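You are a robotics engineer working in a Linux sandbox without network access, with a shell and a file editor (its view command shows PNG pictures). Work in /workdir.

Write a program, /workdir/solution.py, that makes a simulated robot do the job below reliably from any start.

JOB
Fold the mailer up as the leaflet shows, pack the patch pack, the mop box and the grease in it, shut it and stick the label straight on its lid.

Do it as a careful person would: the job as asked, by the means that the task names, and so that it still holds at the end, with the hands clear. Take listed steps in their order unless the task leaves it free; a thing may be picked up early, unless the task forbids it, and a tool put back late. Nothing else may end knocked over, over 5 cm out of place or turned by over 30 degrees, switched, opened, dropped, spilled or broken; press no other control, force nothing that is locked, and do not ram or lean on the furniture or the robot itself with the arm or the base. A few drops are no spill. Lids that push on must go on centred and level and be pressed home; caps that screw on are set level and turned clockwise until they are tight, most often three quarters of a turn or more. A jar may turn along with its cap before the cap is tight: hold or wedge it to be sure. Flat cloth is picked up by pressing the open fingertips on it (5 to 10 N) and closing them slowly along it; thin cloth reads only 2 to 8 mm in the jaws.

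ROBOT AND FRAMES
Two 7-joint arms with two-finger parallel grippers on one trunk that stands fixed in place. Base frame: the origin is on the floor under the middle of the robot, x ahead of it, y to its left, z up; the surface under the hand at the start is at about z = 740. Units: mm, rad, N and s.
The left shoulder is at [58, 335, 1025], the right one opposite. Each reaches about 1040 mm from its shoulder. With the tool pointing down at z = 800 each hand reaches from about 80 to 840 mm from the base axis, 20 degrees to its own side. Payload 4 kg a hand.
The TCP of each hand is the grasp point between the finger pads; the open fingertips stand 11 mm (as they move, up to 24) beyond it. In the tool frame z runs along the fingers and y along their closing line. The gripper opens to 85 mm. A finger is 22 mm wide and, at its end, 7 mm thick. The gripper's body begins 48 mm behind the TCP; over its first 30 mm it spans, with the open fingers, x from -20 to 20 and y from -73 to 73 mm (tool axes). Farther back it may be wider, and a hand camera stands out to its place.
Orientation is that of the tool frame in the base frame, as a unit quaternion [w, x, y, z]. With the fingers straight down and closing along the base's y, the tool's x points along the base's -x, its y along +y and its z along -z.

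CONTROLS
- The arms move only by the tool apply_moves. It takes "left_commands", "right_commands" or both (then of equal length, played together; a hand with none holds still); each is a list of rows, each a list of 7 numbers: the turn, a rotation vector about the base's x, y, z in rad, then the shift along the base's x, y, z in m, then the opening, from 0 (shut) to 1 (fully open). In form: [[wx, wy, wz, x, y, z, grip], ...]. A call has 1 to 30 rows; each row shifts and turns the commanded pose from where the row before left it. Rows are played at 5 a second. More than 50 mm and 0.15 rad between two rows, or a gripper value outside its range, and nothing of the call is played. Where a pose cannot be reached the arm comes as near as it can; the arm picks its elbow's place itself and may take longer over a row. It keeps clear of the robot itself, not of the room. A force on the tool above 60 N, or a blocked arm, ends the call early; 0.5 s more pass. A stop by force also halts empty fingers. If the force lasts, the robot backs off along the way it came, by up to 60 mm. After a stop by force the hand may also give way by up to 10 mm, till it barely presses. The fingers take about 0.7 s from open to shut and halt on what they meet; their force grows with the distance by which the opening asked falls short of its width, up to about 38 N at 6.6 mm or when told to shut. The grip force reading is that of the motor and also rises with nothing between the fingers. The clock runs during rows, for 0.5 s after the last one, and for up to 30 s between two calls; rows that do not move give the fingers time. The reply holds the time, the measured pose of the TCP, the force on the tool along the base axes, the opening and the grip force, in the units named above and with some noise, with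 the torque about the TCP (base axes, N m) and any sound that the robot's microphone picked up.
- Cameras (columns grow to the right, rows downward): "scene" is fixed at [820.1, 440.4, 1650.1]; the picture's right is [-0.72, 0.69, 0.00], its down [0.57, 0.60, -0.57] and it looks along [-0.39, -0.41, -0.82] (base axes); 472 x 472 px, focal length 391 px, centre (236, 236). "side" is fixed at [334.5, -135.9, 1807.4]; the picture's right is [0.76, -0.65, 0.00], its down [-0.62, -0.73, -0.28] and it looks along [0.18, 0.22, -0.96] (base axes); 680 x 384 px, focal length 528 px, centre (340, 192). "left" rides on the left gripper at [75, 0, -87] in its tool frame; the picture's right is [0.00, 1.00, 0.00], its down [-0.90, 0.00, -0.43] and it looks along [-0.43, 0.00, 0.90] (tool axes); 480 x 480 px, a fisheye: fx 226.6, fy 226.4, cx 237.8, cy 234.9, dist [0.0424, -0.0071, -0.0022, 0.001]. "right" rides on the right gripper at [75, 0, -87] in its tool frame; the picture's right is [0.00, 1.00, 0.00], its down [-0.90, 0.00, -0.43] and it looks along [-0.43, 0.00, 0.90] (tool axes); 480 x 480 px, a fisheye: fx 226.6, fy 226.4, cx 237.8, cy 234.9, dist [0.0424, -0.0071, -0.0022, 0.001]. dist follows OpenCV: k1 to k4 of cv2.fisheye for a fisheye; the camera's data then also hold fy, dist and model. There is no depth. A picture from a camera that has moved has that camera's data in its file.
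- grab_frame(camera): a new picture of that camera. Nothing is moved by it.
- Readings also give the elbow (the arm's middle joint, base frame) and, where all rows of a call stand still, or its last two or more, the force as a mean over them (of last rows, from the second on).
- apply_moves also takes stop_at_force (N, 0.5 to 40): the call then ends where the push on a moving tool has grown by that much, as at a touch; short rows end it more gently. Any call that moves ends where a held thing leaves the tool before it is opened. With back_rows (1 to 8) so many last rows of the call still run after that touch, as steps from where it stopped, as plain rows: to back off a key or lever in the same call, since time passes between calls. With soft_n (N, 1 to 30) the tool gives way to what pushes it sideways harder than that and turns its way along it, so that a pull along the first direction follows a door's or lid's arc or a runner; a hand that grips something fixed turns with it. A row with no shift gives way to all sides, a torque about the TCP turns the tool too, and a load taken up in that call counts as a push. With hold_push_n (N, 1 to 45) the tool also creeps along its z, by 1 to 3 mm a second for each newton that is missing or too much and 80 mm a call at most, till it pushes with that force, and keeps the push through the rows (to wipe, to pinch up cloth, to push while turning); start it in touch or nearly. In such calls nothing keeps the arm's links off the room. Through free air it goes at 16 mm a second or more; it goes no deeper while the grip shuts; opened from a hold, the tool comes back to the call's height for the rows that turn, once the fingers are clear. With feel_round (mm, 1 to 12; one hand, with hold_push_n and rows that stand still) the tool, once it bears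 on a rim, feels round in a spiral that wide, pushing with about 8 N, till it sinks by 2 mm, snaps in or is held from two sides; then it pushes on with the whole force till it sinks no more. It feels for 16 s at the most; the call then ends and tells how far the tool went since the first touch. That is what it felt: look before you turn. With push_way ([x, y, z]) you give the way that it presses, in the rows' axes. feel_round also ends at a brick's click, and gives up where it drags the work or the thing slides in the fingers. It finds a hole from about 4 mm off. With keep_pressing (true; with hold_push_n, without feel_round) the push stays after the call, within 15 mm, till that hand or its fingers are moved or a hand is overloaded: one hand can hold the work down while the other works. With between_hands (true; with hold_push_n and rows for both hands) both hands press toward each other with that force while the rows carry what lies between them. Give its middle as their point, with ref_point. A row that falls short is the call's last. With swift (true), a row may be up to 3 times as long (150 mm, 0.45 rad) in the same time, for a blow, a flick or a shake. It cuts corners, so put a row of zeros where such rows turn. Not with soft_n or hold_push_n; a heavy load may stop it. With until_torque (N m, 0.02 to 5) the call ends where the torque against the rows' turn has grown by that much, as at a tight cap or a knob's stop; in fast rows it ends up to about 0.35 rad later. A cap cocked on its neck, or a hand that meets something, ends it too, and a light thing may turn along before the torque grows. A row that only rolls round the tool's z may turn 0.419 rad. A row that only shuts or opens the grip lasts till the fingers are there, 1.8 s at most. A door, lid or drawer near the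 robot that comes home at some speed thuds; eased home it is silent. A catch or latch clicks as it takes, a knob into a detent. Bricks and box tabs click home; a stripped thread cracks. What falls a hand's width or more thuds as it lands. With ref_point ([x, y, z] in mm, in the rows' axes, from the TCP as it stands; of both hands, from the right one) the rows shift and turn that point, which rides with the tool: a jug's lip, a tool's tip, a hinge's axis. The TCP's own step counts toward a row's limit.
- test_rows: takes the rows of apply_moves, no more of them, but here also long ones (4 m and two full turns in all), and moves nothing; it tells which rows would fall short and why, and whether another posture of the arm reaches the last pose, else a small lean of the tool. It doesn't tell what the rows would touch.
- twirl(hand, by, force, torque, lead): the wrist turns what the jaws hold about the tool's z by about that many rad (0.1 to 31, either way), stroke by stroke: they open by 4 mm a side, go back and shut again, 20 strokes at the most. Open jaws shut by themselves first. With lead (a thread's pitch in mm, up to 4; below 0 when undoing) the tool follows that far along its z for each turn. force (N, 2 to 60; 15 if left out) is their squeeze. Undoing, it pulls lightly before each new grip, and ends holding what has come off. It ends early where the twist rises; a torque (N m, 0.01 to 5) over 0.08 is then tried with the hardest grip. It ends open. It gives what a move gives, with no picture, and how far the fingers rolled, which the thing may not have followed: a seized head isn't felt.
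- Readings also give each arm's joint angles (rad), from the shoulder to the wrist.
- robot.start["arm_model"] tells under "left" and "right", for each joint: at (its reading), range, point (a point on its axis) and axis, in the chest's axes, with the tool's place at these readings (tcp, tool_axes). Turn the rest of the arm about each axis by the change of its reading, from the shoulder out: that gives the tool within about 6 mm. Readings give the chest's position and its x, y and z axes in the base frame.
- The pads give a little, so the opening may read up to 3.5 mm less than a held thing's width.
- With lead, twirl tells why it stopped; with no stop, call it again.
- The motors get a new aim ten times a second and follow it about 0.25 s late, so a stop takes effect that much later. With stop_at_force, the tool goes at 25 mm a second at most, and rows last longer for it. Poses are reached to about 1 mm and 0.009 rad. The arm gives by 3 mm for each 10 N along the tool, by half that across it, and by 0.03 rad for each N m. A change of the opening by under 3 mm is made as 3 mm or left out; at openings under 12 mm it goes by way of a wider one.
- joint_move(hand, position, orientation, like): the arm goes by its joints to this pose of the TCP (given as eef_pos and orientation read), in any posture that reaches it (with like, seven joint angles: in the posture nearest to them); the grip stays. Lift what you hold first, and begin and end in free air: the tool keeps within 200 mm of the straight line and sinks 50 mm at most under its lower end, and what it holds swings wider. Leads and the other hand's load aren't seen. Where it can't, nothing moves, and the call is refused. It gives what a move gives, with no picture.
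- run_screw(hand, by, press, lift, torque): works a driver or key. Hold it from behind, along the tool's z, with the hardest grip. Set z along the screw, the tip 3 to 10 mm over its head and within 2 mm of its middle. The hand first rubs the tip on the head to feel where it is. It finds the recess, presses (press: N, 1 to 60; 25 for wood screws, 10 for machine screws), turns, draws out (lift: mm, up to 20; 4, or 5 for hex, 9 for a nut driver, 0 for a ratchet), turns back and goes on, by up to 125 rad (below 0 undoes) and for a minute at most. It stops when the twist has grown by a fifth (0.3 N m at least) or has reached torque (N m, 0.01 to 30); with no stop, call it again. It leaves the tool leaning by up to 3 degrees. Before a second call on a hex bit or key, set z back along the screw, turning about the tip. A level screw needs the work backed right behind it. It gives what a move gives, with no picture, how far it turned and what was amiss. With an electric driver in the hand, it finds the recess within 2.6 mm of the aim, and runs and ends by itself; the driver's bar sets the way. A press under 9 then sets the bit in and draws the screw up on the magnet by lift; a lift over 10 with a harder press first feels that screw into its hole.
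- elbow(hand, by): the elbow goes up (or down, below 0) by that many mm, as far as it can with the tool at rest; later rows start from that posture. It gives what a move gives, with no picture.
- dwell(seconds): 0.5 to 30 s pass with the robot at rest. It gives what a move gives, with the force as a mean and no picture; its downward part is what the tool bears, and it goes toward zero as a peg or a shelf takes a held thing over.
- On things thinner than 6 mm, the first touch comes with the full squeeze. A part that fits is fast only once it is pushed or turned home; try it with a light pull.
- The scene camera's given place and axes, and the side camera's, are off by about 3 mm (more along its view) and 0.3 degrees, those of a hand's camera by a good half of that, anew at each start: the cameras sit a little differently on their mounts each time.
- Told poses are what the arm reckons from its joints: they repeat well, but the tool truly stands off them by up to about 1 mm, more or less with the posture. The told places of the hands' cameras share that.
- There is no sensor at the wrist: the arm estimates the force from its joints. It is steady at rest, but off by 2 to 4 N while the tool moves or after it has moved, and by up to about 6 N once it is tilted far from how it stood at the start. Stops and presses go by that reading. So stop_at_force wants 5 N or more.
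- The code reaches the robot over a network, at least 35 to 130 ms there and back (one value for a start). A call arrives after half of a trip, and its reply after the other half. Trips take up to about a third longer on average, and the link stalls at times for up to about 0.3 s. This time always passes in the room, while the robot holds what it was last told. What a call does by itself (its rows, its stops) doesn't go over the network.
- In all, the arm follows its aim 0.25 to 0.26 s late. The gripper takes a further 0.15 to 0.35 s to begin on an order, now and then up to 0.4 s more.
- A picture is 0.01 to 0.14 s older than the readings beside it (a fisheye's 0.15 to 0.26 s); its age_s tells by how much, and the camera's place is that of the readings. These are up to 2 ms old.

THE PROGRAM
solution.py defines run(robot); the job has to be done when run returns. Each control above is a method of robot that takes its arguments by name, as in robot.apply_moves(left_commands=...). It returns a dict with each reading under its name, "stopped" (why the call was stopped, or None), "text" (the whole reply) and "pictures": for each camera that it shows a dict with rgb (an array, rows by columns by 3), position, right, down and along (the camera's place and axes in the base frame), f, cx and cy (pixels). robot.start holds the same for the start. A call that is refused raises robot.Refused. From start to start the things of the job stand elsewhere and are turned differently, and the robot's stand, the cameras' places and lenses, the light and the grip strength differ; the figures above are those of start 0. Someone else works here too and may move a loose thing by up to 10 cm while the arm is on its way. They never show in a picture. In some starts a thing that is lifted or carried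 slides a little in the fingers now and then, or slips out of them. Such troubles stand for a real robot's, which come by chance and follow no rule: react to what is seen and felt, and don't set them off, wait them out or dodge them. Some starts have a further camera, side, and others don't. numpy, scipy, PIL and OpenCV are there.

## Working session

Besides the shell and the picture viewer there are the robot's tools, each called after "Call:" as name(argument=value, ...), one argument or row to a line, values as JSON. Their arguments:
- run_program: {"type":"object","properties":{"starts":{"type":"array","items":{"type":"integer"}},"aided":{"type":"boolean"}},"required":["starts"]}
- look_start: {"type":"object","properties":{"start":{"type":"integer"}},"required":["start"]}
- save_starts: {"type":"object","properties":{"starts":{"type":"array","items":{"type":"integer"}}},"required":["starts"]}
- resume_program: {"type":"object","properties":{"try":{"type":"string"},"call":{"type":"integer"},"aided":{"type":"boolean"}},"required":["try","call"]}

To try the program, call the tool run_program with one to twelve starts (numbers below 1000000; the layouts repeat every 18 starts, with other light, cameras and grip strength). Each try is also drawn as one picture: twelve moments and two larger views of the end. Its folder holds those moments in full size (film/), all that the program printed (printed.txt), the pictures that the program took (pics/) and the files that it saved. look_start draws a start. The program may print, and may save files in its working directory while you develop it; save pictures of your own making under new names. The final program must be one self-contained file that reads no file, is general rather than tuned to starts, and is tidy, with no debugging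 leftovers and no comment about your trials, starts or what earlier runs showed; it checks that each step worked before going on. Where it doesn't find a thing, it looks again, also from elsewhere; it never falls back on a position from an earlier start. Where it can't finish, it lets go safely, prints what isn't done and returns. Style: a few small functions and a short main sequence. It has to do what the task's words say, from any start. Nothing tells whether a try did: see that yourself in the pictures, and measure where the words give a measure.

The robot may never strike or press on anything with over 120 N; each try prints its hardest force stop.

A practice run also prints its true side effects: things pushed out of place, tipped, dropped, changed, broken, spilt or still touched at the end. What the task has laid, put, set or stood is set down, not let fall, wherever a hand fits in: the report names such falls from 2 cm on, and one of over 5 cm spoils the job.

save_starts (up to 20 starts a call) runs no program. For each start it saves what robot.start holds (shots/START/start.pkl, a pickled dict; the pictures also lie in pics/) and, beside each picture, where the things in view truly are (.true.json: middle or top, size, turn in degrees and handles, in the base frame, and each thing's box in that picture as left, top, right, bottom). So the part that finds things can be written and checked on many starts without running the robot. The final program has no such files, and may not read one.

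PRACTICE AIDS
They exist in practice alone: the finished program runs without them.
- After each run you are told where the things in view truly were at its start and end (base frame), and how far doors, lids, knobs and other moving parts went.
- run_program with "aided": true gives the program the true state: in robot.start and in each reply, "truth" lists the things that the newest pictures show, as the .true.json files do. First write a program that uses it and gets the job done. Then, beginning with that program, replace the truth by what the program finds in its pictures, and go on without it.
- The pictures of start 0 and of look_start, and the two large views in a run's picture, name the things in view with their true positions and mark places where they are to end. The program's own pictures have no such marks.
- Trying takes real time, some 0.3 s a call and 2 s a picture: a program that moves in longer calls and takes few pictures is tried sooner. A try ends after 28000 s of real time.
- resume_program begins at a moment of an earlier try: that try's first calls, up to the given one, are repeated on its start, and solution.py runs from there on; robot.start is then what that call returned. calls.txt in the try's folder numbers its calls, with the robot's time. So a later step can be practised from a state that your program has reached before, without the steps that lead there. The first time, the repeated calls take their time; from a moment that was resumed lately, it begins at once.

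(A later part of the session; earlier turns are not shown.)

View /workdir/tmp/a.png

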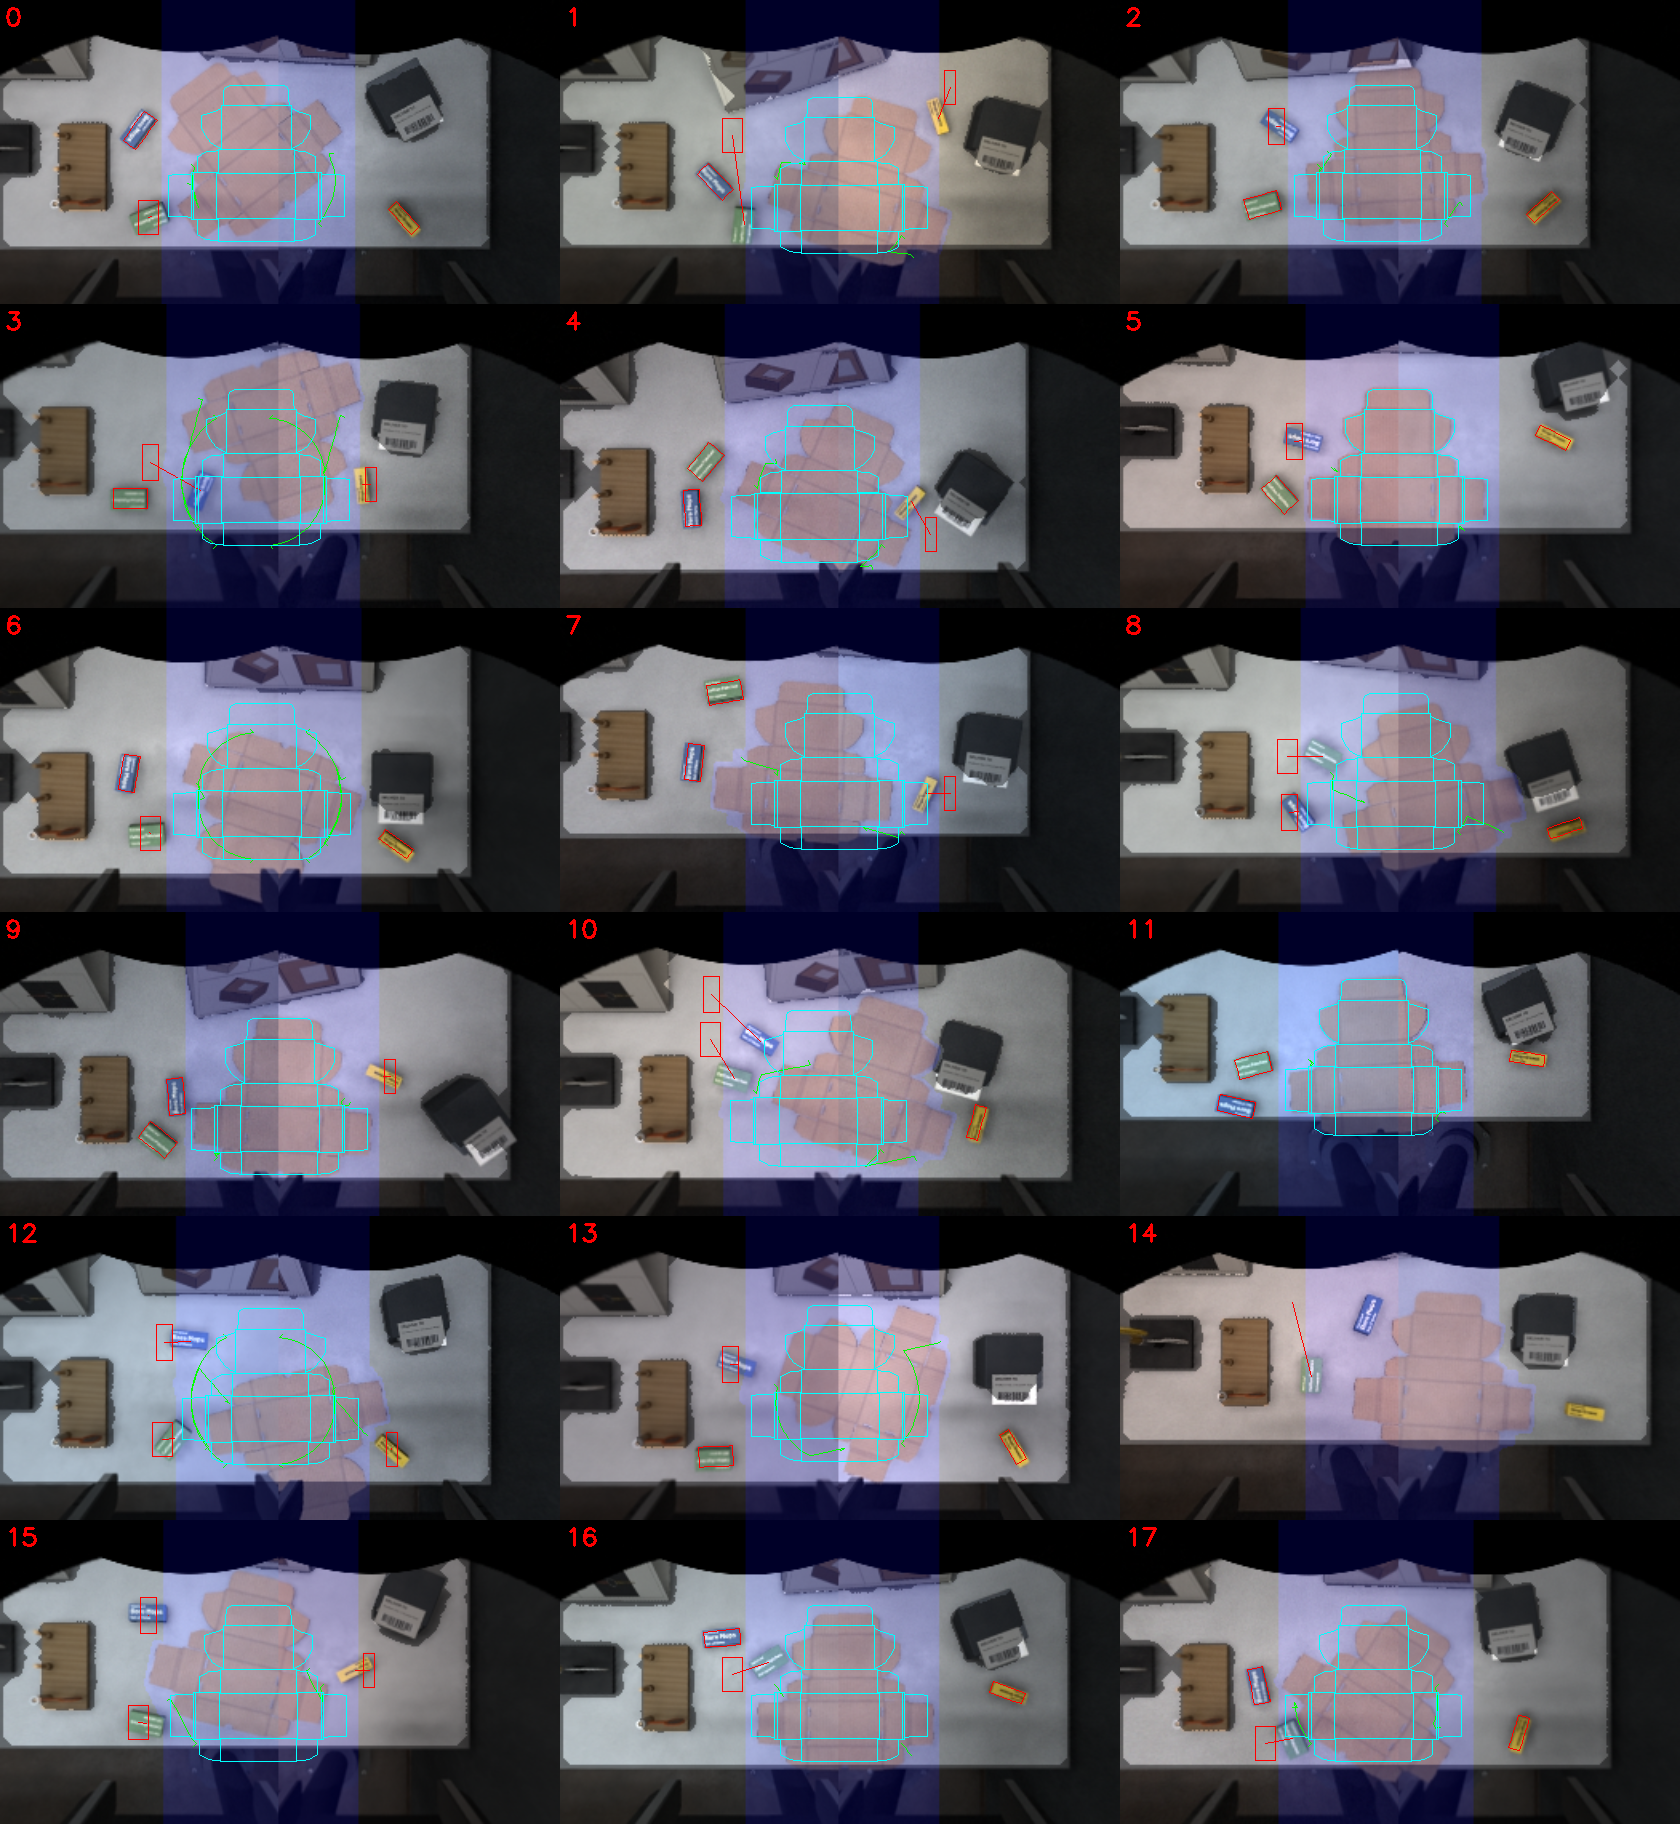

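```bash
cd /workdir; ls; ls src tmp; wc -l src/*; cat src/a_motion.py
```

```text
__pycache__
dev.sh
mk.sh
pics
runs
shots
solution.py
src
start0
tmp
src:
a_motion.py
b_vision.py
c_bench.py
d_fold.py
dev.py
e_pack.py
f_shut.py
g_label.py
h_main.py

tmp:
a.png
arm.py
b.png
c1.py
c2.py
c3.py
c4.py
c5.py
c6.py
c7.py
c8.py
chk.py
col.py
e1.py
ed.py
fake.py
g.py
geo.py
hand.py
hist.pkl
job.py
k1.py
k2.py
l1.py
l2.py
lay.py
lib.py
lib0.py
log.pkl
m.py
m_left0.png
m_left1.png
m_right0.png
m_right1.png
m_scene0.png
m_scene1.png
m_side0.png
m_side1.png
mm.py
mont.py
notes.txt
o.py
o0.png
o1.png
p1.py
p2.py
post.py
s1.py
shift18.pkl
shift19.pkl
shift20.pkl
shift21.pkl
shift22.pkl
shift23.pkl
shift24.pkl
shift25.pkl
shift26.pkl
shift27.pkl
shift28.pkl
shift29.pkl
shift30.pkl
shift31.pkl
shift32.pkl
shift33.pkl
shift34.pkl
shift35.pkl
src_old
tr.py
v.py
v1.py
v2.py
v3.py
v4.py
v5.py
v6.py
  231 src/a_motion.py
  247 src/b_vision.py
  266 src/c_bench.py
  224 src/d_fold.py
   65 src/dev.py
   45 src/e_pack.py
   88 src/f_shut.py
   29 src/g_label.py
   61 src/h_main.py
 1256 total
import itertools
import re
from contextlib import contextmanager
from functools import partial

import cv2
import numpy as np
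from scipy import ndimage
from scipy.spatial.transform import Rotation

HANDS = ("left", "right")
SIDE = {"left": -1, "right": 1}
OTHER = {"left": "right", "right": "left"}
X, Y, Z = np.eye(3)


class Trouble(Exception):
    """A step did not go as planned."""


def unit(v):
    v = np.asarray(v, float)
    return v / np.linalg.norm(v)


def turn(axis, degrees):
    return Rotation.from_rotvec(unit(axis) * np.radians(degrees)).as_matrix()


def axes(fingers, camera):
    """Tool axes with the fingers along one direction and the camera toward another."""
    z = unit(fingers)
    x = unit(np.asarray(camera, float) - z * np.dot(camera, z))
    return np.column_stack([x, np.cross(z, x), z])


def lean(u, v, camera):
    """Tool axes with the fingers down and the hand leaning by these degrees toward +x and +y."""
    return axes(-np.array([np.tan(np.radians(u)), np.tan(np.radians(v)), 1]), camera)


DOWN = axes(-Z, X)


def polar(degrees):
    return np.cos(np.radians(degrees)), np.sin(np.radians(degrees))


def sweep(first, last, step=8):
    return np.linspace(first, last, int(abs(last - first) // step) + 2)


def reach(gap):
    """How far the fingertips stand beyond the TCP at this opening."""
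    return np.sqrt(57.5 ** 2 - (gap / 2 - 5.6) ** 2) - 33.2


class Pose:
    """A hand's place: the point between its fingertips, its axes and its opening."""

    def __init__(self, tip, R, gap=0.0):
        self.tip, self.R, self.gap = np.array(tip, float), np.array(R, float), float(gap)

    @property
    def tcp(self):
        return self.tip - self.R[:, 2] * reach(self.gap)

    def shifted(self, by, gap=None):
        return Pose(self.tip + by, self.R, self.gap if gap is None else gap)

    def toward(self, other, share):
        spin = Rotation.from_matrix(other.R @ self.R.T).as_rotvec()
        return Pose(self.tip + share * (other.tip - self.tip),
                    Rotation.from_rotvec(share * spin).as_matrix() @ self.R,
                    self.gap + share * (other.gap - self.gap))


def angle_between(a, b):
    return np.linalg.norm(Rotation.from_matrix(a @ b.T).as_rotvec())


class Arms:
    """Plays paths of poses and keeps track of what each hand was last told."""

    def __init__(self, robot):
        self.robot, self.reading = robot, robot.start
        self.aim = {hand: self.measured(hand) for hand in HANDS}
        self.camera_shift = {hand: np.zeros(3) for hand in HANDS}
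        self.laden = None

    def measured(self, hand):
        w, x, y, z = self.reading[hand + "_orientation"]
        R = Rotation.from_quat([x, y, z, w]).as_matrix()
        gap = float(np.clip(self.reading[hand + "_opening"], 0, 85))
        return Pose(self.reading[hand + "_eef_pos"] + R[:, 2] * reach(gap), R, gap)

    def force(self, hand):
        return np.array(self.reading[hand + "_force"])

    def steps(self, paths, speed, spin):
        """Cuts the hands' paths, leg by leg together, into rows of one fifth of a second."""
        last = {hand: self.aim[hand] for hand in paths}
        rows = []
        for leg in range(max(map(len, paths.values()))):
            goal = {hand: path[min(leg, len(path) - 1)] for hand, path in paths.items()}
            count = max(max(np.linalg.norm(goal[h].tip - last[h].tip) / (speed / 5),
                            np.linalg.norm(goal[h].tcp - last[h].tcp) / 45,
                            angle_between(goal[h].R, last[h].R) / min(0.145, spin / 5),
                            abs(goal[h].gap - last[h].gap) / 22) for h in paths)
            count = max(1, int(np.ceil(count - 1e-6)))
            rows += [{h: last[h].toward(goal[h], (i + 1) / count) for h in paths} for i in range(count)]
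            last = goal
        return rows

    def play(self, rows, options):
        """Plays up to thirty rows in one call; returns why it ended early, or None."""
        commands = {}
        for hand in rows[0]:
            chain = [self.aim[hand]] + [row[hand] for row in rows]
            commands[hand + "_commands"] = [
                [*Rotation.from_matrix(b.R @ a.R.T).as_rotvec().tolist(),
                 *((b.tcp - a.tcp) / 1000).tolist(), float(np.clip(b.gap / 85, 0, 1))]
                for a, b in zip(chain, chain[1:])]
        self.reading = self.robot.apply_moves(**commands, **options)
        short = re.search("out of reach.*", self.reading["text"])
        stopped = self.reading["stopped"] or (short and short.group())
        for hand in rows[0]:
            self.aim[hand] = self.nearest([self.aim[hand]] + [row[hand] for row in rows], hand) if stopped else rows[-1][hand]
        if stopped and "row's line" not in stopped:
            for hand in HANDS:
                self.settle(hand)
        return stopped

    def move(self, paths, speed=200.0, spin=0.72, **options):
        """Moves along {hand: pose or list of poses}; tells whether a touch that was asked for ended it."""
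        rows = self.steps({hand: [path] if isinstance(path, Pose) else path for hand, path in paths.items()}, speed, spin)
        while rows:
            stopped = self.play(rows[:30], options)
            if not stopped:
                rows = rows[30:]
            elif "row's line" in stopped:
                return True
            elif "left the tool" in stopped and not self.laden:
                done = int(re.search(r"in row (\d+)", stopped).group(1))
                rows = self.steps({hand: [row[hand] for row in rows[done - 1:]] for hand in paths}, 1.05 * speed, 1.05 * spin)
            else:
                raise Trouble(stopped)
        return False

    def settle(self, hand):
        """Takes a hand's place anew from the readings."""
        now = self.measured(hand)
        self.aim[hand] = Pose(now.tip, now.R, self.aim[hand].gap)

    def nearest(self, chain, hand):
        """The pose on an interrupted path at which the hand came to rest."""
        now = self.measured(hand)
        fine = [a.toward(b, s) for a, b in zip(chain, chain[1:]) for s in np.linspace(0, 1, 41)]
        return min(fine, key=lambda p: np.linalg.norm(p.tcp - now.tcp) + 60 * angle_between(p.R, now.R))

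    def touch(self, hand, pose):
        """Moves slowly toward a pose until the hand meets something; returns how far short of it that was."""
        self.move({hand: pose}, speed=25, stop_at_force=7)
        return np.linalg.norm(self.measured(hand).tip - pose.tip)

    def grip(self, hand, gap):
        """Opens or shuts the fingers where they are; returns the opening that they came to."""
        self.move({hand: [self.aim[hand].shifted(0, gap)] * 4})
        self.wait()
        return self.reading[hand + "_opening"]

    def press(self, hand, force):
        """Presses down from where the hand is and keeps the push until the hand is moved."""
        self.play([{hand: self.aim[hand]}] * 8, dict(hold_push_n=force, push_way=[0, 0, -1], keep_pressing=True))

    def release(self, hand, height):
        """Lifts a pressing hand."""
        self.move({hand: self.aim[hand].shifted(height * Z)})
        self.settle(hand)

    def go_home(self, *hands, upright=False, yaw=0.0):
        """Takes hands, by their joints, to high places before their shoulders with the elbows up."""
        for hand in hands:
            s, now = SIDE[hand], self.aim[hand]
            R = turn(Z, yaw) @ DOWN if upright else lean(0, -25 * s, s * Y)
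            like = [-0.1, 0.3, -0.4, 1.5, 0.1, 1.3, np.radians(s * yaw) - 0.3] if upright else [0.33, 0.42, 0.6, 1.7, -0.7, 1.3, 2.1]
            home = Pose([500, -230 * s, 1040 if upright else 980], R, now.gap)
            if not np.allclose(home.tip, now.tip, atol=1) or angle_between(R, now.R) > 0.02:
                x, y, z, w = Rotation.from_matrix(R).as_quat()
                self.reading = self.robot.joint_move(hand=hand, position=home.tcp.tolist(), orientation=[w, x, y, z], like=like)
                self.aim[hand] = home
                if self.reading["stopped"]:
                    self.settle(hand)
                    raise Trouble(self.reading["stopped"])

    def wait(self, seconds=0.5):
        self.reading = self.robot.dwell(seconds=seconds)

    def look(self, *hands):
        """The views of these hands' cameras, once they are at rest."""
        self.wait()
        return [View(self.robot.grab_frame(camera=hand)["pictures"][hand], self.camera_shift[hand]) for hand in hands]

    def let_go(self):
        """Sets down what is carried, opens the fingers a little and lifts both hands clear."""
        hand, self.laden = self.laden, None
        if hand and self.measured(hand).gap > 10:
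            self.touch(hand, self.aim[hand].shifted(-80 * Z))
        for hand in HANDS:
            self.settle(hand)
            if self.aim[hand].tip[2] < 975:
                self.grip(hand, min(85, self.measured(hand).gap + 10))
                back = self.aim[hand].shifted(-50 * self.aim[hand].R[:, 2])
                self.move({hand: [back, back.shifted(max(0, 900 - back.tip[2]) * Z)]}, speed=80)


class Frame:
    """The mailer's frame: u to its right, v toward its lid, w up from the table."""

    def __init__(self, x, y, z, yaw):
        self.origin, self.yaw = np.array([x, y, z], float), float(yaw)
        self.R = turn(Z, yaw)

    def point(self, p):
        return self.origin + np.asarray(p, float) @ self.R.T

    def local(self, p):
        return (np.asarray(p, float) - self.origin) @ self.R

    def pose(self, tip, R, gap=0.0):
        return Pose(self.point(tip), self.R @ R, gap)
```

```bash
cd /workdir; cat src/c_bench.py
```

```text
# ---------------------------------------------------------------- the bench

TABLE = 740.0


def paint(polygons, margin):
    """The cells of the grid under these polygons or within a margin of them."""
    mask = np.zeros(GRID.shape[:2], np.uint8)
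    for polygon in polygons:
        cv2.fillPoly(mask, [np.round((polygon[:, 1::-1] - GRID[0, 0, ::-1]) / CELL).astype(np.int32)], 1)
    return cv2.distanceTransform(1 - mask, cv2.DIST_L2, 5) <= margin / CELL


def fits(mask, length, width):
    """The cells round which a rectangle, this long in x and this wide in y, lies within the mask."""
    kernel = np.ones([2 * round(size / CELL / 2) + 1 for size in (length, width)], np.uint8)
    return cv2.erode(mask.astype(np.uint8), kernel, borderValue=0) > 0


def footprint(name, place):
    return place.point(cuboid(*SIZES[name])[0])


class Bench:
    """What is known of the table and of the things on it."""

    def __init__(self, arms):
        self.arms = arms
        views = [View(arms.robot.start["pictures"][hand], arms.camera_shift[hand]) for hand in HANDS]
        for upright in (False, True):
            arms.go_home(*HANDS, upright=upright)
            views += arms.look(*HANDS)
        self.z = self.feel_table(frame_of(self.seek("blank", find_blank, TABLE, views)))
        for hand, shift in zip(HANDS, camera_shifts(views, self.seek("blank", find_blank, self.z, views))):
            arms.camera_shift[hand][:] = shift
        self.mailer = self.seek("blank", find_blank, self.z, views)
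        self.label = self.seek("label", find_label, self.z, views[-2:])
        self.items = {name: self.seek(name, partial(find_item, name=name), self.z, views[-2:]) for name in SIZES}
        self.map_table(bare_table(views, self.z))

    @property
    def box(self):
        return frame_of(self.mailer)

    def seek(self, what, find, z, views=None):
        """Finds a thing in these views, or else by looking down from one place after another."""
        found = views and find(views, z=z)
        for x, y in ((500, 230), (600, 330), (400, 330), (580, 150), (None, None)):
            if found:
                return found
            if x is None:
                raise Trouble(f"the {what} is not to be seen")
            self.arms.go_home(*HANDS, upright=True)
            self.arms.move({hand: Pose([x, -SIDE[hand] * y, 1040], DOWN, self.arms.aim[hand].gap) for hand in HANDS})
            found = find(self.arms.look(*HANDS), z=z)

    def feel_table(self, blank):
        """The height of the table, from a light touch on the blank."""
        arms, hand = self.arms, "left" if blank.origin[1] > 0 else "right"
        arms.move({hand: [Pose(blank.point([0, 20, height]), DOWN) for height in (120, 14)]})
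        arms.press(hand, 8)
        if arms.force(hand)[2] < 4:
            arms.press(hand, 8)
        z = arms.measured(hand).tip[2] - 2.8
        arms.release(hand, 120)
        return z

    def map_table(self, bare):
        """Marks the room that the table offers, and chooses the place where the blank is to be folded."""
        x, y = GRID[:, 0, 0], GRID[0, :, 1]
        loose = mailer_faces(self.mailer) + [footprint(*item) for item in self.items.items()]
        room = ndimage.binary_opening(ndimage.binary_closing(bare | paint(loose, 16), iterations=2), iterations=5)
        labels = ndimage.label(room)[0]
        front = np.median(x[bare.argmax(0)][bare.any(0)])
        self.room = (labels == np.bincount(labels[room]).argmax()) & (GRID[..., 0] > front)
        self.middle = np.clip(self.label.point(rectangle(-60, 60, -30, 112))[:, 1].max() + 275, 0, 65)
        back = x[(x > 560) & ~fits(self.room, 0, 170)[:, np.abs(y - self.middle).argmin()]].min(initial=x[-1])
        self.goal = Frame(np.clip(470, front + 70, back - 300), self.middle, self.z, -90)

    def off_feeder(self, points):
        """How far the nearest of these points is from the feeder and its label, seen from above."""
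        beyond = np.abs(self.label.local(points)[..., :2] - [0, 41]) - [60, 71]
        return np.linalg.norm(np.maximum(beyond, 0), axis=-1).min()

    def locate(self, **angles):
        """Looks at the mailer from both sides, expecting these creases to have turned to these angles."""
        steps = dict(x=4, y=4, yaw=3, **{name: 12 for name in {*angles, *LOOSE} if self.mailer.get(name) or name in angles})
        for upright in (False, True):
            self.arms.go_home(*HANDS, upright=upright)
            match = Match(self.arms.look(*HANDS), "card", mailer_faces)
            for spread in ([0], range(-100, 101, 25)):
                guesses = [{**self.mailer, **change, "x": self.mailer["x"] + dx, "y": self.mailer["y"] + dy}
                           for change in (angles, dict.fromkeys(angles, 0) | self.mailer) for dx in spread for dy in spread]
                figures, share = match.fit(match.best(guesses), steps)
                note('locate', figures=figures, share=share)  #D
                if share > 0.85:
                    self.mailer = figures
                    return
        raise Trouble("the mailer is not to be seen")


LOOSE = ("floor", "front", "back", "lid")


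# ---------------------------------------------------------------- moving the items

def item_grip(place, gap, height=0.0):
    """The pose of a hand round an item that lies in this frame; the camera is toward +u."""
    return place.pose([10, 0, 4 + height], DOWN, gap)


def knuckle_room(bench, name, place):
    """How far the knuckles of a hand round this item would be from the feeder."""
    span = SIZES[name][1] / 2 + 66
    return bench.off_feeder(place.point(np.linspace([10, -span, 0], [10, span, 0], 15))) - 20


def push_clear(bench, hand, name, place):
    """Pushes an item along its length until a hand can take it without touching the feeder."""
    arms, (length, width, _) = bench.arms, SIZES[name]
    away = -np.sign(place.local(bench.label.point([0, 41, 0]))[1])
    R = place.R @ lean(0, 15 * away, -away * Y)
    for distance, way in itertools.product(range(20, 220, 10), (1, -1)):
        end = Frame(*place.point([way * distance, 0, 0]), place.yaw)
        start, stop = (frame.point([-way * (length / 2 + 12 + play), 0, 6]) for frame, play in ((place, 9), (end, 0)))
        knuckles = np.linspace(start + 55 * unit(start - stop), stop + 55 * unit(stop - start)) - 70 * R[:, 2]
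        if knuckle_room(bench, name, end) > 12 and bench.off_feeder(knuckles) > 24 and bench.room[paint([footprint(name, end)], 5)].all():
            arms.move({hand: [Pose(start + 110 * Z, R), Pose(start + 25 * Z, R)]})
            arms.touch(hand, Pose(start, R))
            arms.move({hand: Pose(stop, R)}, speed=60)
            arms.move({hand: [Pose(stop + lift * Z + 6 * unit(start - stop), R) for lift in (0, 110)]})
            bench.items[name] = end
            return
    raise Trouble(f"there is no room for a hand at the {name}")


def come_over(bench, name):
    """Brings a hand close over an item, looking twice on the way; returns the hand and the item's frame."""
    arms, gap = bench.arms, SIZES[name][1] + 24
    for _ in range(6):
        place = bench.items[name]
        hand = "left" if place.origin[1] > 30 else "right"
        place = Frame(*place.origin, SIDE[hand] * ((SIDE[hand] * place.yaw + 25) % 180 - 25))
        arms.go_home(OTHER[hand])
        arms.go_home(hand, upright=True, yaw=place.yaw)
        arms.move({hand: Pose([500, place.origin[1], 1000], place.R @ DOWN, gap)})
        for height in (110, 26):
            arms.move({hand: item_grip(place, gap, height)})
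            seen, share = fit_item(arms.look(hand), name, place)
            note(f'over {height}', item=(name, seen), share=share)  #D
            if share < 0.5 or np.linalg.norm(seen.origin - place.origin) > 12:
                arms.move({hand: [item_grip(place, gap, 110), Pose([500, place.origin[1], 1000], place.R @ DOWN, gap)]})
                bench.items[name] = bench.seek(name, partial(find_item, name=name), bench.z)
                break
            place = seen
            if knuckle_room(bench, name, place) < 0:
                push_clear(bench, hand, name, place)
                break
        else:
            return hand, place
    raise Trouble(f"the {name} does not stay where it is")


def pick(bench, name):
    """Takes hold of an item; returns the hand and the item's frame."""
    arms, width = bench.arms, SIZES[name][1]
    hand, place = come_over(bench, name)
    bench.items[name] = place
    arms.move({hand: item_grip(place, width + 24, 20)})
    if arms.touch(hand, item_grip(place, width + 24)) > 5:
        raise Trouble(f"the fingers do not pass the {name}")
    arms.grip(hand, width + 3)
    if not 14 < arms.grip(hand, 0) < width + 5:
        raise Trouble(f"the {name} is not between the fingers")
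    arms.laden = hand
    return hand, place


def carry_item(bench, hand, stops):
    """Carries the held item through stops of (x, y, height, yaw)."""
    bench.arms.move({hand: [item_grip(Frame(x, y, bench.z, yaw), 0, height) for x, y, height, yaw in stops]})


def set_down(arms, hand, place):
    """Lowers the held item into this frame and lets go of it."""
    if arms.touch(hand, item_grip(place, 0, -0.5)) > 10:
        raise Trouble("something is in the way of the held thing")
    arms.laden = None
    arms.grip(hand, arms.measured(hand).gap + 7)


def lane(bench, y):
    """The nearest y at which a carried item is clear of the things beside the mailer."""
    return np.clip(y, bench.middle - 175, bench.middle + 175)


def needed_room(bench):
    """The cells that the mailer and the hands will sweep."""
    shift = bench.goal.point(PIVOT) - bench.box.point(PIVOT)
    shape = mailer_faces(bench.mailer)[::2] + [bench.box.point(rectangle(-175, 175, -87, 87))]
    swept = paint([face + share * shift for face in shape for share in np.linspace(0, 1, 8)], 10)
    return swept | (np.abs(GRID[..., 1] - bench.middle + 7) < 243)


def parking_place(bench, name, needed):
    """The nearest place beside the mailer's room where an item can lie along x and be taken up again."""
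    (length, width, _), here = SIZES[name], bench.items[name].origin
    others = paint([footprint(*item) for item in bench.items.items() if item[0] != name], 0)
    shoulder = [60, 330 if here[1] > 30 else -330]
    free = (fits(~needed, length + 16, width + 16) & fits(~others, length + 40, width + 70) & fits(bench.room, 70, width + 110)
            & (np.abs(np.linalg.norm(GRID - shoulder, axis=-1) - 480) < 215) & (GRID[..., 1] * shoulder[1] > 0))
    passable = fits(bench.room, length + 20, width + 20)
    for i, j in sorted(np.argwhere(free), key=lambda cell: np.linalg.norm(GRID[tuple(cell)] - here[:2])):
        y = GRID[i, j, 1]
        if passable[i, (GRID[i, :, 1] - y) * (GRID[i, :, 1] - lane(bench, y)) <= 0].all():
            return GRID[i, j]
    raise Trouble(f"there is no free place for the {name}")


def park(bench, name, needed):
    """Moves an item out of the mailer's way."""
    hand, place = pick(bench, name)
    (x0, y0, _), (x, y) = place.origin, parking_place(bench, name, needed)
    yaw = 180 * round(place.yaw / 180)
    bench.items[name] = spot = Frame(x, y, bench.z, yaw)
    by = lane(bench, y0)
    carry_item(bench, hand, [(x0, y0, 27, place.yaw), (x0, by, 27, place.yaw), (x, by, 27, yaw), (x, y, 27, yaw)])
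    set_down(bench.arms, hand, spot)
    bench.arms.move({hand: bench.arms.aim[hand].shifted(110 * Z)})


# ---------------------------------------------------------------- moving the blank

PIVOT = np.array([0, 45, 0])


def in_notch(box, corner, play, height=0):
    """The pose of a shut hand in the notch between an ear and a side flap."""
    extent = np.abs(box.R.T @ DOWN)[:2, :2] @ [11, 7.3]
    return Pose(box.point([*(corner * ([147.5, 58.5] + extent + play)), height]), DOWN)


def slide_blank(bench):
    """Slides the blank to its place with a hand in each of two opposite notches, and turns it by up to a quarter."""
    arms, box = bench.arms, bench.box
    off = (box.yaw - bench.goal.yaw + 180) % 360 - 180
    yaws = sweep(box.yaw, box.yaw - off + (90 * np.sign(off) if abs(off) > 95 else 0), 5)
    frames = [box] + [Frame(*(bench.goal.point(PIVOT) - turn(Z, yaw) @ PIVOT), yaw) for yaw in yaws]

    def room(corner):
        left, right = (np.array([in_notch(frame, SIDE[hand] * corner, 0).tip for frame in frames]) for hand in HANDS)
        farthest = np.linalg.norm(np.vstack([left - [60, 330, 0], right - [60, -330, 0]])[:, :2], axis=1).max()
        return min((left - right)[:, 1].min(), 2 * bench.off_feeder(np.vstack([left, right])), 830 - farthest)

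    corner = max(np.array([(1, 1), (1, -1), (-1, 1), (-1, -1)]), key=room)

    def both(*stops):
        return {hand: [in_notch(frame, SIDE[hand] * corner, play, height) for frame, play, height in stops] for hand in HANDS}

    arms.go_home(*HANDS, upright=True)
    arms.move(both((box, 8, 90), (box, 8, 25)))
    arms.move(both((box, 8, 0), (box, 0.5, 0)), speed=40)
    arms.move(both(*[(frame, 0.5, 0) for frame in frames]), speed=90)
    arms.move(both((frames[-1], 8, 0), (frames[-1], 8, 90)))
```

```bash
cd /workdir; cat src/b_vision.py
```

```text
# ---------------------------------------------------------------- seeing

TINTS = {"card": (18, 41, 0.35), "grease": (41, 60, 0.6), "patch pack": (85, 165, 0.18), "mop box": (195, 245, 0.38)}
SIZES = {"patch pack": (85, 50, 18), "mop box": (90, 40, 17), "grease": (85, 28, 20)}
LABEL_HEIGHT = 75.6
CELL = 4.0
GRID = np.stack(np.meshgrid(np.arange(200, 960, CELL), np.arange(-700, 700, CELL), indexing="ij"), -1)


class View:
    """A picture from a hand's camera, with its colours balanced on the black gripper and the grey table."""

    def __init__(self, picture, shift):
        self.picture, self.shift = picture, shift
        self.axes = np.array([picture["right"], picture["down"], picture["along"]]).T
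        rgb = cv2.GaussianBlur(picture["rgb"].astype(np.float32), (0, 0), 0.8)
        palm = rgb[390:470, 200:280].mean((0, 1)) + 1
        rgb /= (palm / palm[1]) ** 0.75
        high, low = rgb.max(2), rgb.min(2)
        grey = (high - low < 0.13 * high) & (high > 0.6 * np.percentile(high, 90))
        rgb /= np.median(rgb[grey], 0).astype(np.float32) if grey.any() else 150
        self.hue, self.saturation, self.light = cv2.split(cv2.cvtColor(rgb, cv2.COLOR_RGB2HSV))

    def project(self, points):
        p = self.picture
        x, y, z = np.moveaxis((points - np.array(p["position"])) @ self.axes - self.shift, -1, 0)
        radius = np.hypot(x, y) + 1e-9
        angle = np.minimum(np.arctan2(radius, z), 1.5)
        bent = angle * np.polyval([*p["dist"][::-1], 1], angle ** 2) / radius
        return np.stack([p["cx"] + p["f"] * bent * x, p["cy"] + p["fy"] * bent * y], -1)

    def sample(self, image, points):
        pixels = self.project(points).astype(np.float32)
        return cv2.remap(image.astype(np.float32), pixels[..., 0], pixels[..., 1], cv2.INTER_LINEAR)

    def plan(self, image, z):
        """The image as seen from above on the table's grid, for things at this height."""
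        return self.sample(image, np.dstack([GRID, np.full(GRID.shape[:2], z)]))

    def tint(self, name):
        """For each pixel, 1 where it has this colour, -1 where it has not and 0 where it is too dark to tell."""
        if name == "white":
            return np.clip((self.light - 0.8) / 0.25, -1, 1) * (self.saturation < 0.2) * (self.light > 0.05)
        first, last, full = TINTS[name]
        share = self.saturation * (self.hue > first) * (self.hue < last) / full
        return np.clip(4 * share - 2, -1, 1) * np.clip((self.light - 0.22) / 0.15, 0, 1)


def outline(corners, step=25):
    """The corners of a polygon, with points between them so that its sides can bend in a picture."""
    corners = np.array(corners, float)
    return np.vstack([np.linspace(a, b, int(np.linalg.norm(b - a) // step) + 1, endpoint=False)
                      for a, b in zip(corners, np.roll(corners, -1, 0))])


def rectangle(u0, u1, v0, v1, w=0.0):
    return outline([(u0, v0, w), (u1, v0, w), (u1, v1, w), (u0, v1, w)])


def cuboid(length, width, height):
    foot = np.array([(-1, -1, 0), (1, -1, 0), (1, 1, 0), (-1, 1, 0)]) * [length / 2, width / 2, 0]
    top = foot + height * Z
    return [outline(top)] + [outline([foot[i - 1], foot[i], top[i], top[i - 1]]) for i in range(4)]


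class Match:
    """Rates how well a shape covers one colour in some views, and finds its best figures."""

    def __init__(self, views, tint, shape, rim=False):
        self.views, self.shape, self.rim = views, shape, rim
        self.tints = [cv2.resize(view.tint(tint), None, fx=2, fy=2) for view in views]

    def rate(self, figures):
        """The sum of the colour over the shape, and over how many pixels it could be seen."""
        faces = self.shape(figures)
        ends = np.cumsum([len(face) for face in faces])[:-1]
        total = seen = 0.0
        for view, tint in zip(self.views, self.tints):
            pixels = 2 * view.project(np.vstack(faces)) + 0.5
            low = np.clip(pixels.min(0), 0, len(tint) - 2).astype(int)
            part = tint[low[1]:, low[0]:][tuple(slice(int(n) + 2) for n in np.maximum(pixels.max(0) - low, 0)[::-1])]
            cover = np.zeros(part.shape, np.float32)
            for index, face in enumerate(np.split(np.round((pixels - low) * 16).astype(np.int32), ends)):
                cv2.fillPoly(cover, [face], -1 if self.rim and index == 0 else 1, shift=4)
            cover *= part
            total, seen = total + cover.sum(), seen + np.abs(cover).sum()
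        return total, seen

    def best(self, guesses):
        return max(guesses, key=lambda guess: self.rate(guess)[0])

    def fit(self, guess, steps):
        """Improves the figures named in steps, by ever finer steps; returns them and the share that fits."""
        best, score = dict(guess), self.rate(guess)[0]
        for scale in 0.5 ** np.arange(7):
            for _ in range(12):
                before = score
                for name, sign in itertools.product(steps, (1, -1)):
                    trial = {**best, name: best[name] + sign * scale * steps[name]}
                    rating = self.rate(trial)[0]
                    if rating > score:
                        best, score = trial, rating
                if score == before:
                    break
        return best, score / (self.rate(best)[1] + 50)


def frame_of(figures):
    return Frame(figures["x"], figures["y"], figures["z"], figures["yaw"])


def figures_of(frame):
    return dict(zip("xyz", frame.origin), yaw=frame.yaw)


def blobs(mask):
    """The points of the table's grid in each connected part of the mask, the largest first."""
    count, labels = cv2.connectedComponents(cv2.morphologyEx(mask.astype(np.uint8), cv2.MORPH_CLOSE, np.ones((3, 3))))
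    return sorted((GRID[labels == i] for i in range(1, count)), key=len, reverse=True)


def mirrored(half):
    return half + [(-u, v) for u, v in half[::-1]]


def blank_panels():
    """Each panel of the blank: its parent, a point on its crease, the crease's axis and its outline."""
    panels = {"floor": (None, (0, 56.5), -X, mirrored([(98.3, -56.5), (98.3, 56.5)])),
              "front": ("floor", (0, -56.5), -X, mirrored([(95, -56.5), (95, -114)])),
              "back": ("floor", (0, 56.5), X, mirrored([(95, 56.5), (95, 114.6)])),
              "lid": ("back", (0, 114.6), X, mirrored([(87, 114.6), (87, 224.3)])),
              "tuck": ("lid", (0, 224.3), X, mirrored([(82, 224.3), (81, 262), (77, 271), (67, 276.5)]))}
    ear = [(95, 59), (147.5, 59), (147.5, 97), (124, 110), (95, 112.5)]
    for hand, s in SIDE.items():
        for name, parent, corners in (
                ("front ear", "front", [(u, -v) for u, v in ear]), ("back ear", "back", ear),
                ("outer", "floor", [(98.3, -58.5), (156.4, -58.5), (156.4, 58.5), (98.3, 58.5)]),
                ("top", hand + " outer", [(156.4, -58.5), (163.1, -58.5), (163.1, 58.5), (156.4, 58.5)]),
                ("inner", hand + " top", [(163.1, -54), (220.3, -51), (220.3, 51), (163.1, 54)]),
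                ("wing", "lid", [(87, 118), (100, 122), (115, 134), (128, 150), (136, 167), (136, 201), (87, 217)])):
            panels[f"{hand} {name}"] = (parent, (s * corners[0][0], 0), -s * Y, [(s * u, v) for u, v in corners])
    return {name: (parent, np.array([*point, 1.4]), axis, outline([(u, v, 0) for u, v in corners]))
            for name, (parent, point, axis, corners) in panels.items()}


PANELS = blank_panels()


def mailer_faces(figures):
    """Both faces of every panel, for a place and the angles of the creases."""
    frame = frame_of(figures)
    placed, faces = {None: (frame.R, frame.origin)}, []
    for name, (parent, point, axis, corners) in PANELS.items():
        R, shift = placed[parent]
        if figures.get(name):
            fold = turn(axis, figures[name])
            R, shift = R @ fold, shift + R @ (point - fold @ point)
        placed[name] = R, shift
        faces += [(corners + w * Z) @ R.T + shift for w in (0, 2.8)]
    return faces


def find_blank(views, z):
    """The figures of the flat blank, wherever it lies, or None."""
    match = Match(views, "card", mailer_faces)
    parts = blobs(sum(view.plan(view.tint("card"), z + 2) for view in views) > 0.3)
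    guesses = [dict(zip("xyz", [*part.mean(0), z] - turn(Z, yaw) @ [0, 57, 0]), yaw=yaw) for part in parts[:2] for yaw in range(-180, 180, 12)]
    figures, share = match.fit(match.best(guesses), dict(x=12, y=12, yaw=4)) if guesses else (None, 0)
    return figures if share > 0.85 else None


def camera_shifts(views, blank):
    """How far each hand's camera sits off its told place, from where the views (left and right by turns) show the blank."""
    rows, offsets = [np.diag([0, 0] + [0.3] * 6)], [np.zeros(8)]
    for index, view in enumerate(views):
        figures, share = Match([view], "card", mailer_faces).fit(blank, dict(x=3, y=3, yaw=0.5))
        points = np.vstack(mailer_faces(figures))
        seen = view.sample(view.tint("card"), 0.97 * points[None] + 0.03 * points.mean(0))[0] > 0.5
        if share > 0.85 and seen.mean() > 0.4:
            rays = points[seen] - view.picture["position"]
            row = np.eye(2, 8)
            row[:, 2 + index % 2 * 3:][:, :3] = np.c_[-np.eye(2), (rays[:, :2] / rays[:, 2:]).mean(0)] @ view.axes
            rows.append(row)
            offsets.append((frame_of(figures).point([0, 57, 0]) - frame_of(blank).point([0, 57, 0]))[:2])
    return np.linalg.lstsq(np.vstack(rows), np.concatenate(offsets), rcond=None)[0][2:].reshape(2, 3)


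def fit_item(views, name, place):
    """The frame of an item near this one, with its long side along u, and the share of it that fits."""
    faces = cuboid(*SIZES[name])
    match = Match(views, name, lambda figures: [frame_of(figures).point(face) for face in faces])
    figures, share = match.fit(figures_of(place), dict(x=6, y=6, yaw=8))
    return frame_of(figures), share


def find_item(views, name, z):
    """The frame of an item on the table, or None."""
    length, width, height = SIZES[name]
    for part in blobs(np.max([view.plan(view.tint(name), z + height) for view in views], 0) > 0.5)[:4]:
        if 0.35 < len(part) * CELL ** 2 / (length * width) < 3:
            u, v = np.linalg.svd(part - part.mean(0), full_matrices=False)[2][0]
            place, share = fit_item(views, name, Frame(*part.mean(0), z, np.degrees(np.arctan2(v, u))))
            if share > 0.5:
                return place
    return None


def fit_label(views, place):
    """The frame of the label near this one, by its white back half on the dark feeder, and the share that fits."""
    faces = [rectangle(-57, 57, -2, 55), rectangle(-45, 45, -2, 30)]
    match = Match(views, "white", lambda figures: [frame_of(figures).point(face) for face in faces], rim=True)
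    figures, share = match.fit(figures_of(place), dict(x=4, y=4, yaw=4))
    return frame_of(figures), share


def find_label(views, z):
    """The frame of the label on its feeder, or None."""
    u, v = np.meshgrid(np.arange(-60, 61, 8.0), np.arange(0, 81, 8.0))
    white = (np.abs(u) < 45) & (v < 30)
    weight = np.where(white, 1 / white.sum(), -1 / (~white).sum())
    plans = [view.plan(view.tint("white"), z + LABEL_HEIGHT) for view in views]
    best = (0, None)
    for yaw in range(-150, -29, 8):
        cells = np.round(np.stack([u, v], -1) @ turn(Z, yaw)[:2, :2].T / CELL).astype(int) + 26
        kernel = np.zeros((53, 53), np.float32)
        np.add.at(kernel, (cells[..., 0], cells[..., 1]), weight)
        rating = sum(cv2.filter2D(plan, -1, kernel, borderType=cv2.BORDER_CONSTANT) for plan in plans)
        if rating.max() > best[0]:
            best = rating.max(), Frame(*GRID.reshape(-1, 2)[rating.argmax()], z + LABEL_HEIGHT, yaw)
    place, share = fit_label(views, best[1]) if best[1] else (None, 0)
    return place if share > 0.6 else None


def bare_table(views, z):
    """The cells of the grid on which some view shows nothing but the table."""
    bare = np.zeros(GRID.shape[:2], bool)
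    for view in views:
        shade = np.log(cv2.GaussianBlur(view.light, (0, 0), 1) + 0.05)
        slope = np.hypot(cv2.Sobel(shade, -1, 1, 0), cv2.Sobel(shade, -1, 0, 1)) / 8
        plain = (slope < 0.025) & (view.saturation < 0.09) & (view.light > 0.5)
        count, labels = cv2.connectedComponents((view.plan(plain, z) > 0.5).astype(np.uint8), connectivity=4)
        for i in range(1, count):
            if (labels == i).sum() * CELL ** 2 > 160 ** 2 and GRID[labels == i][:, 0].min() < 560:
                bare |= labels == i
    return bare
```

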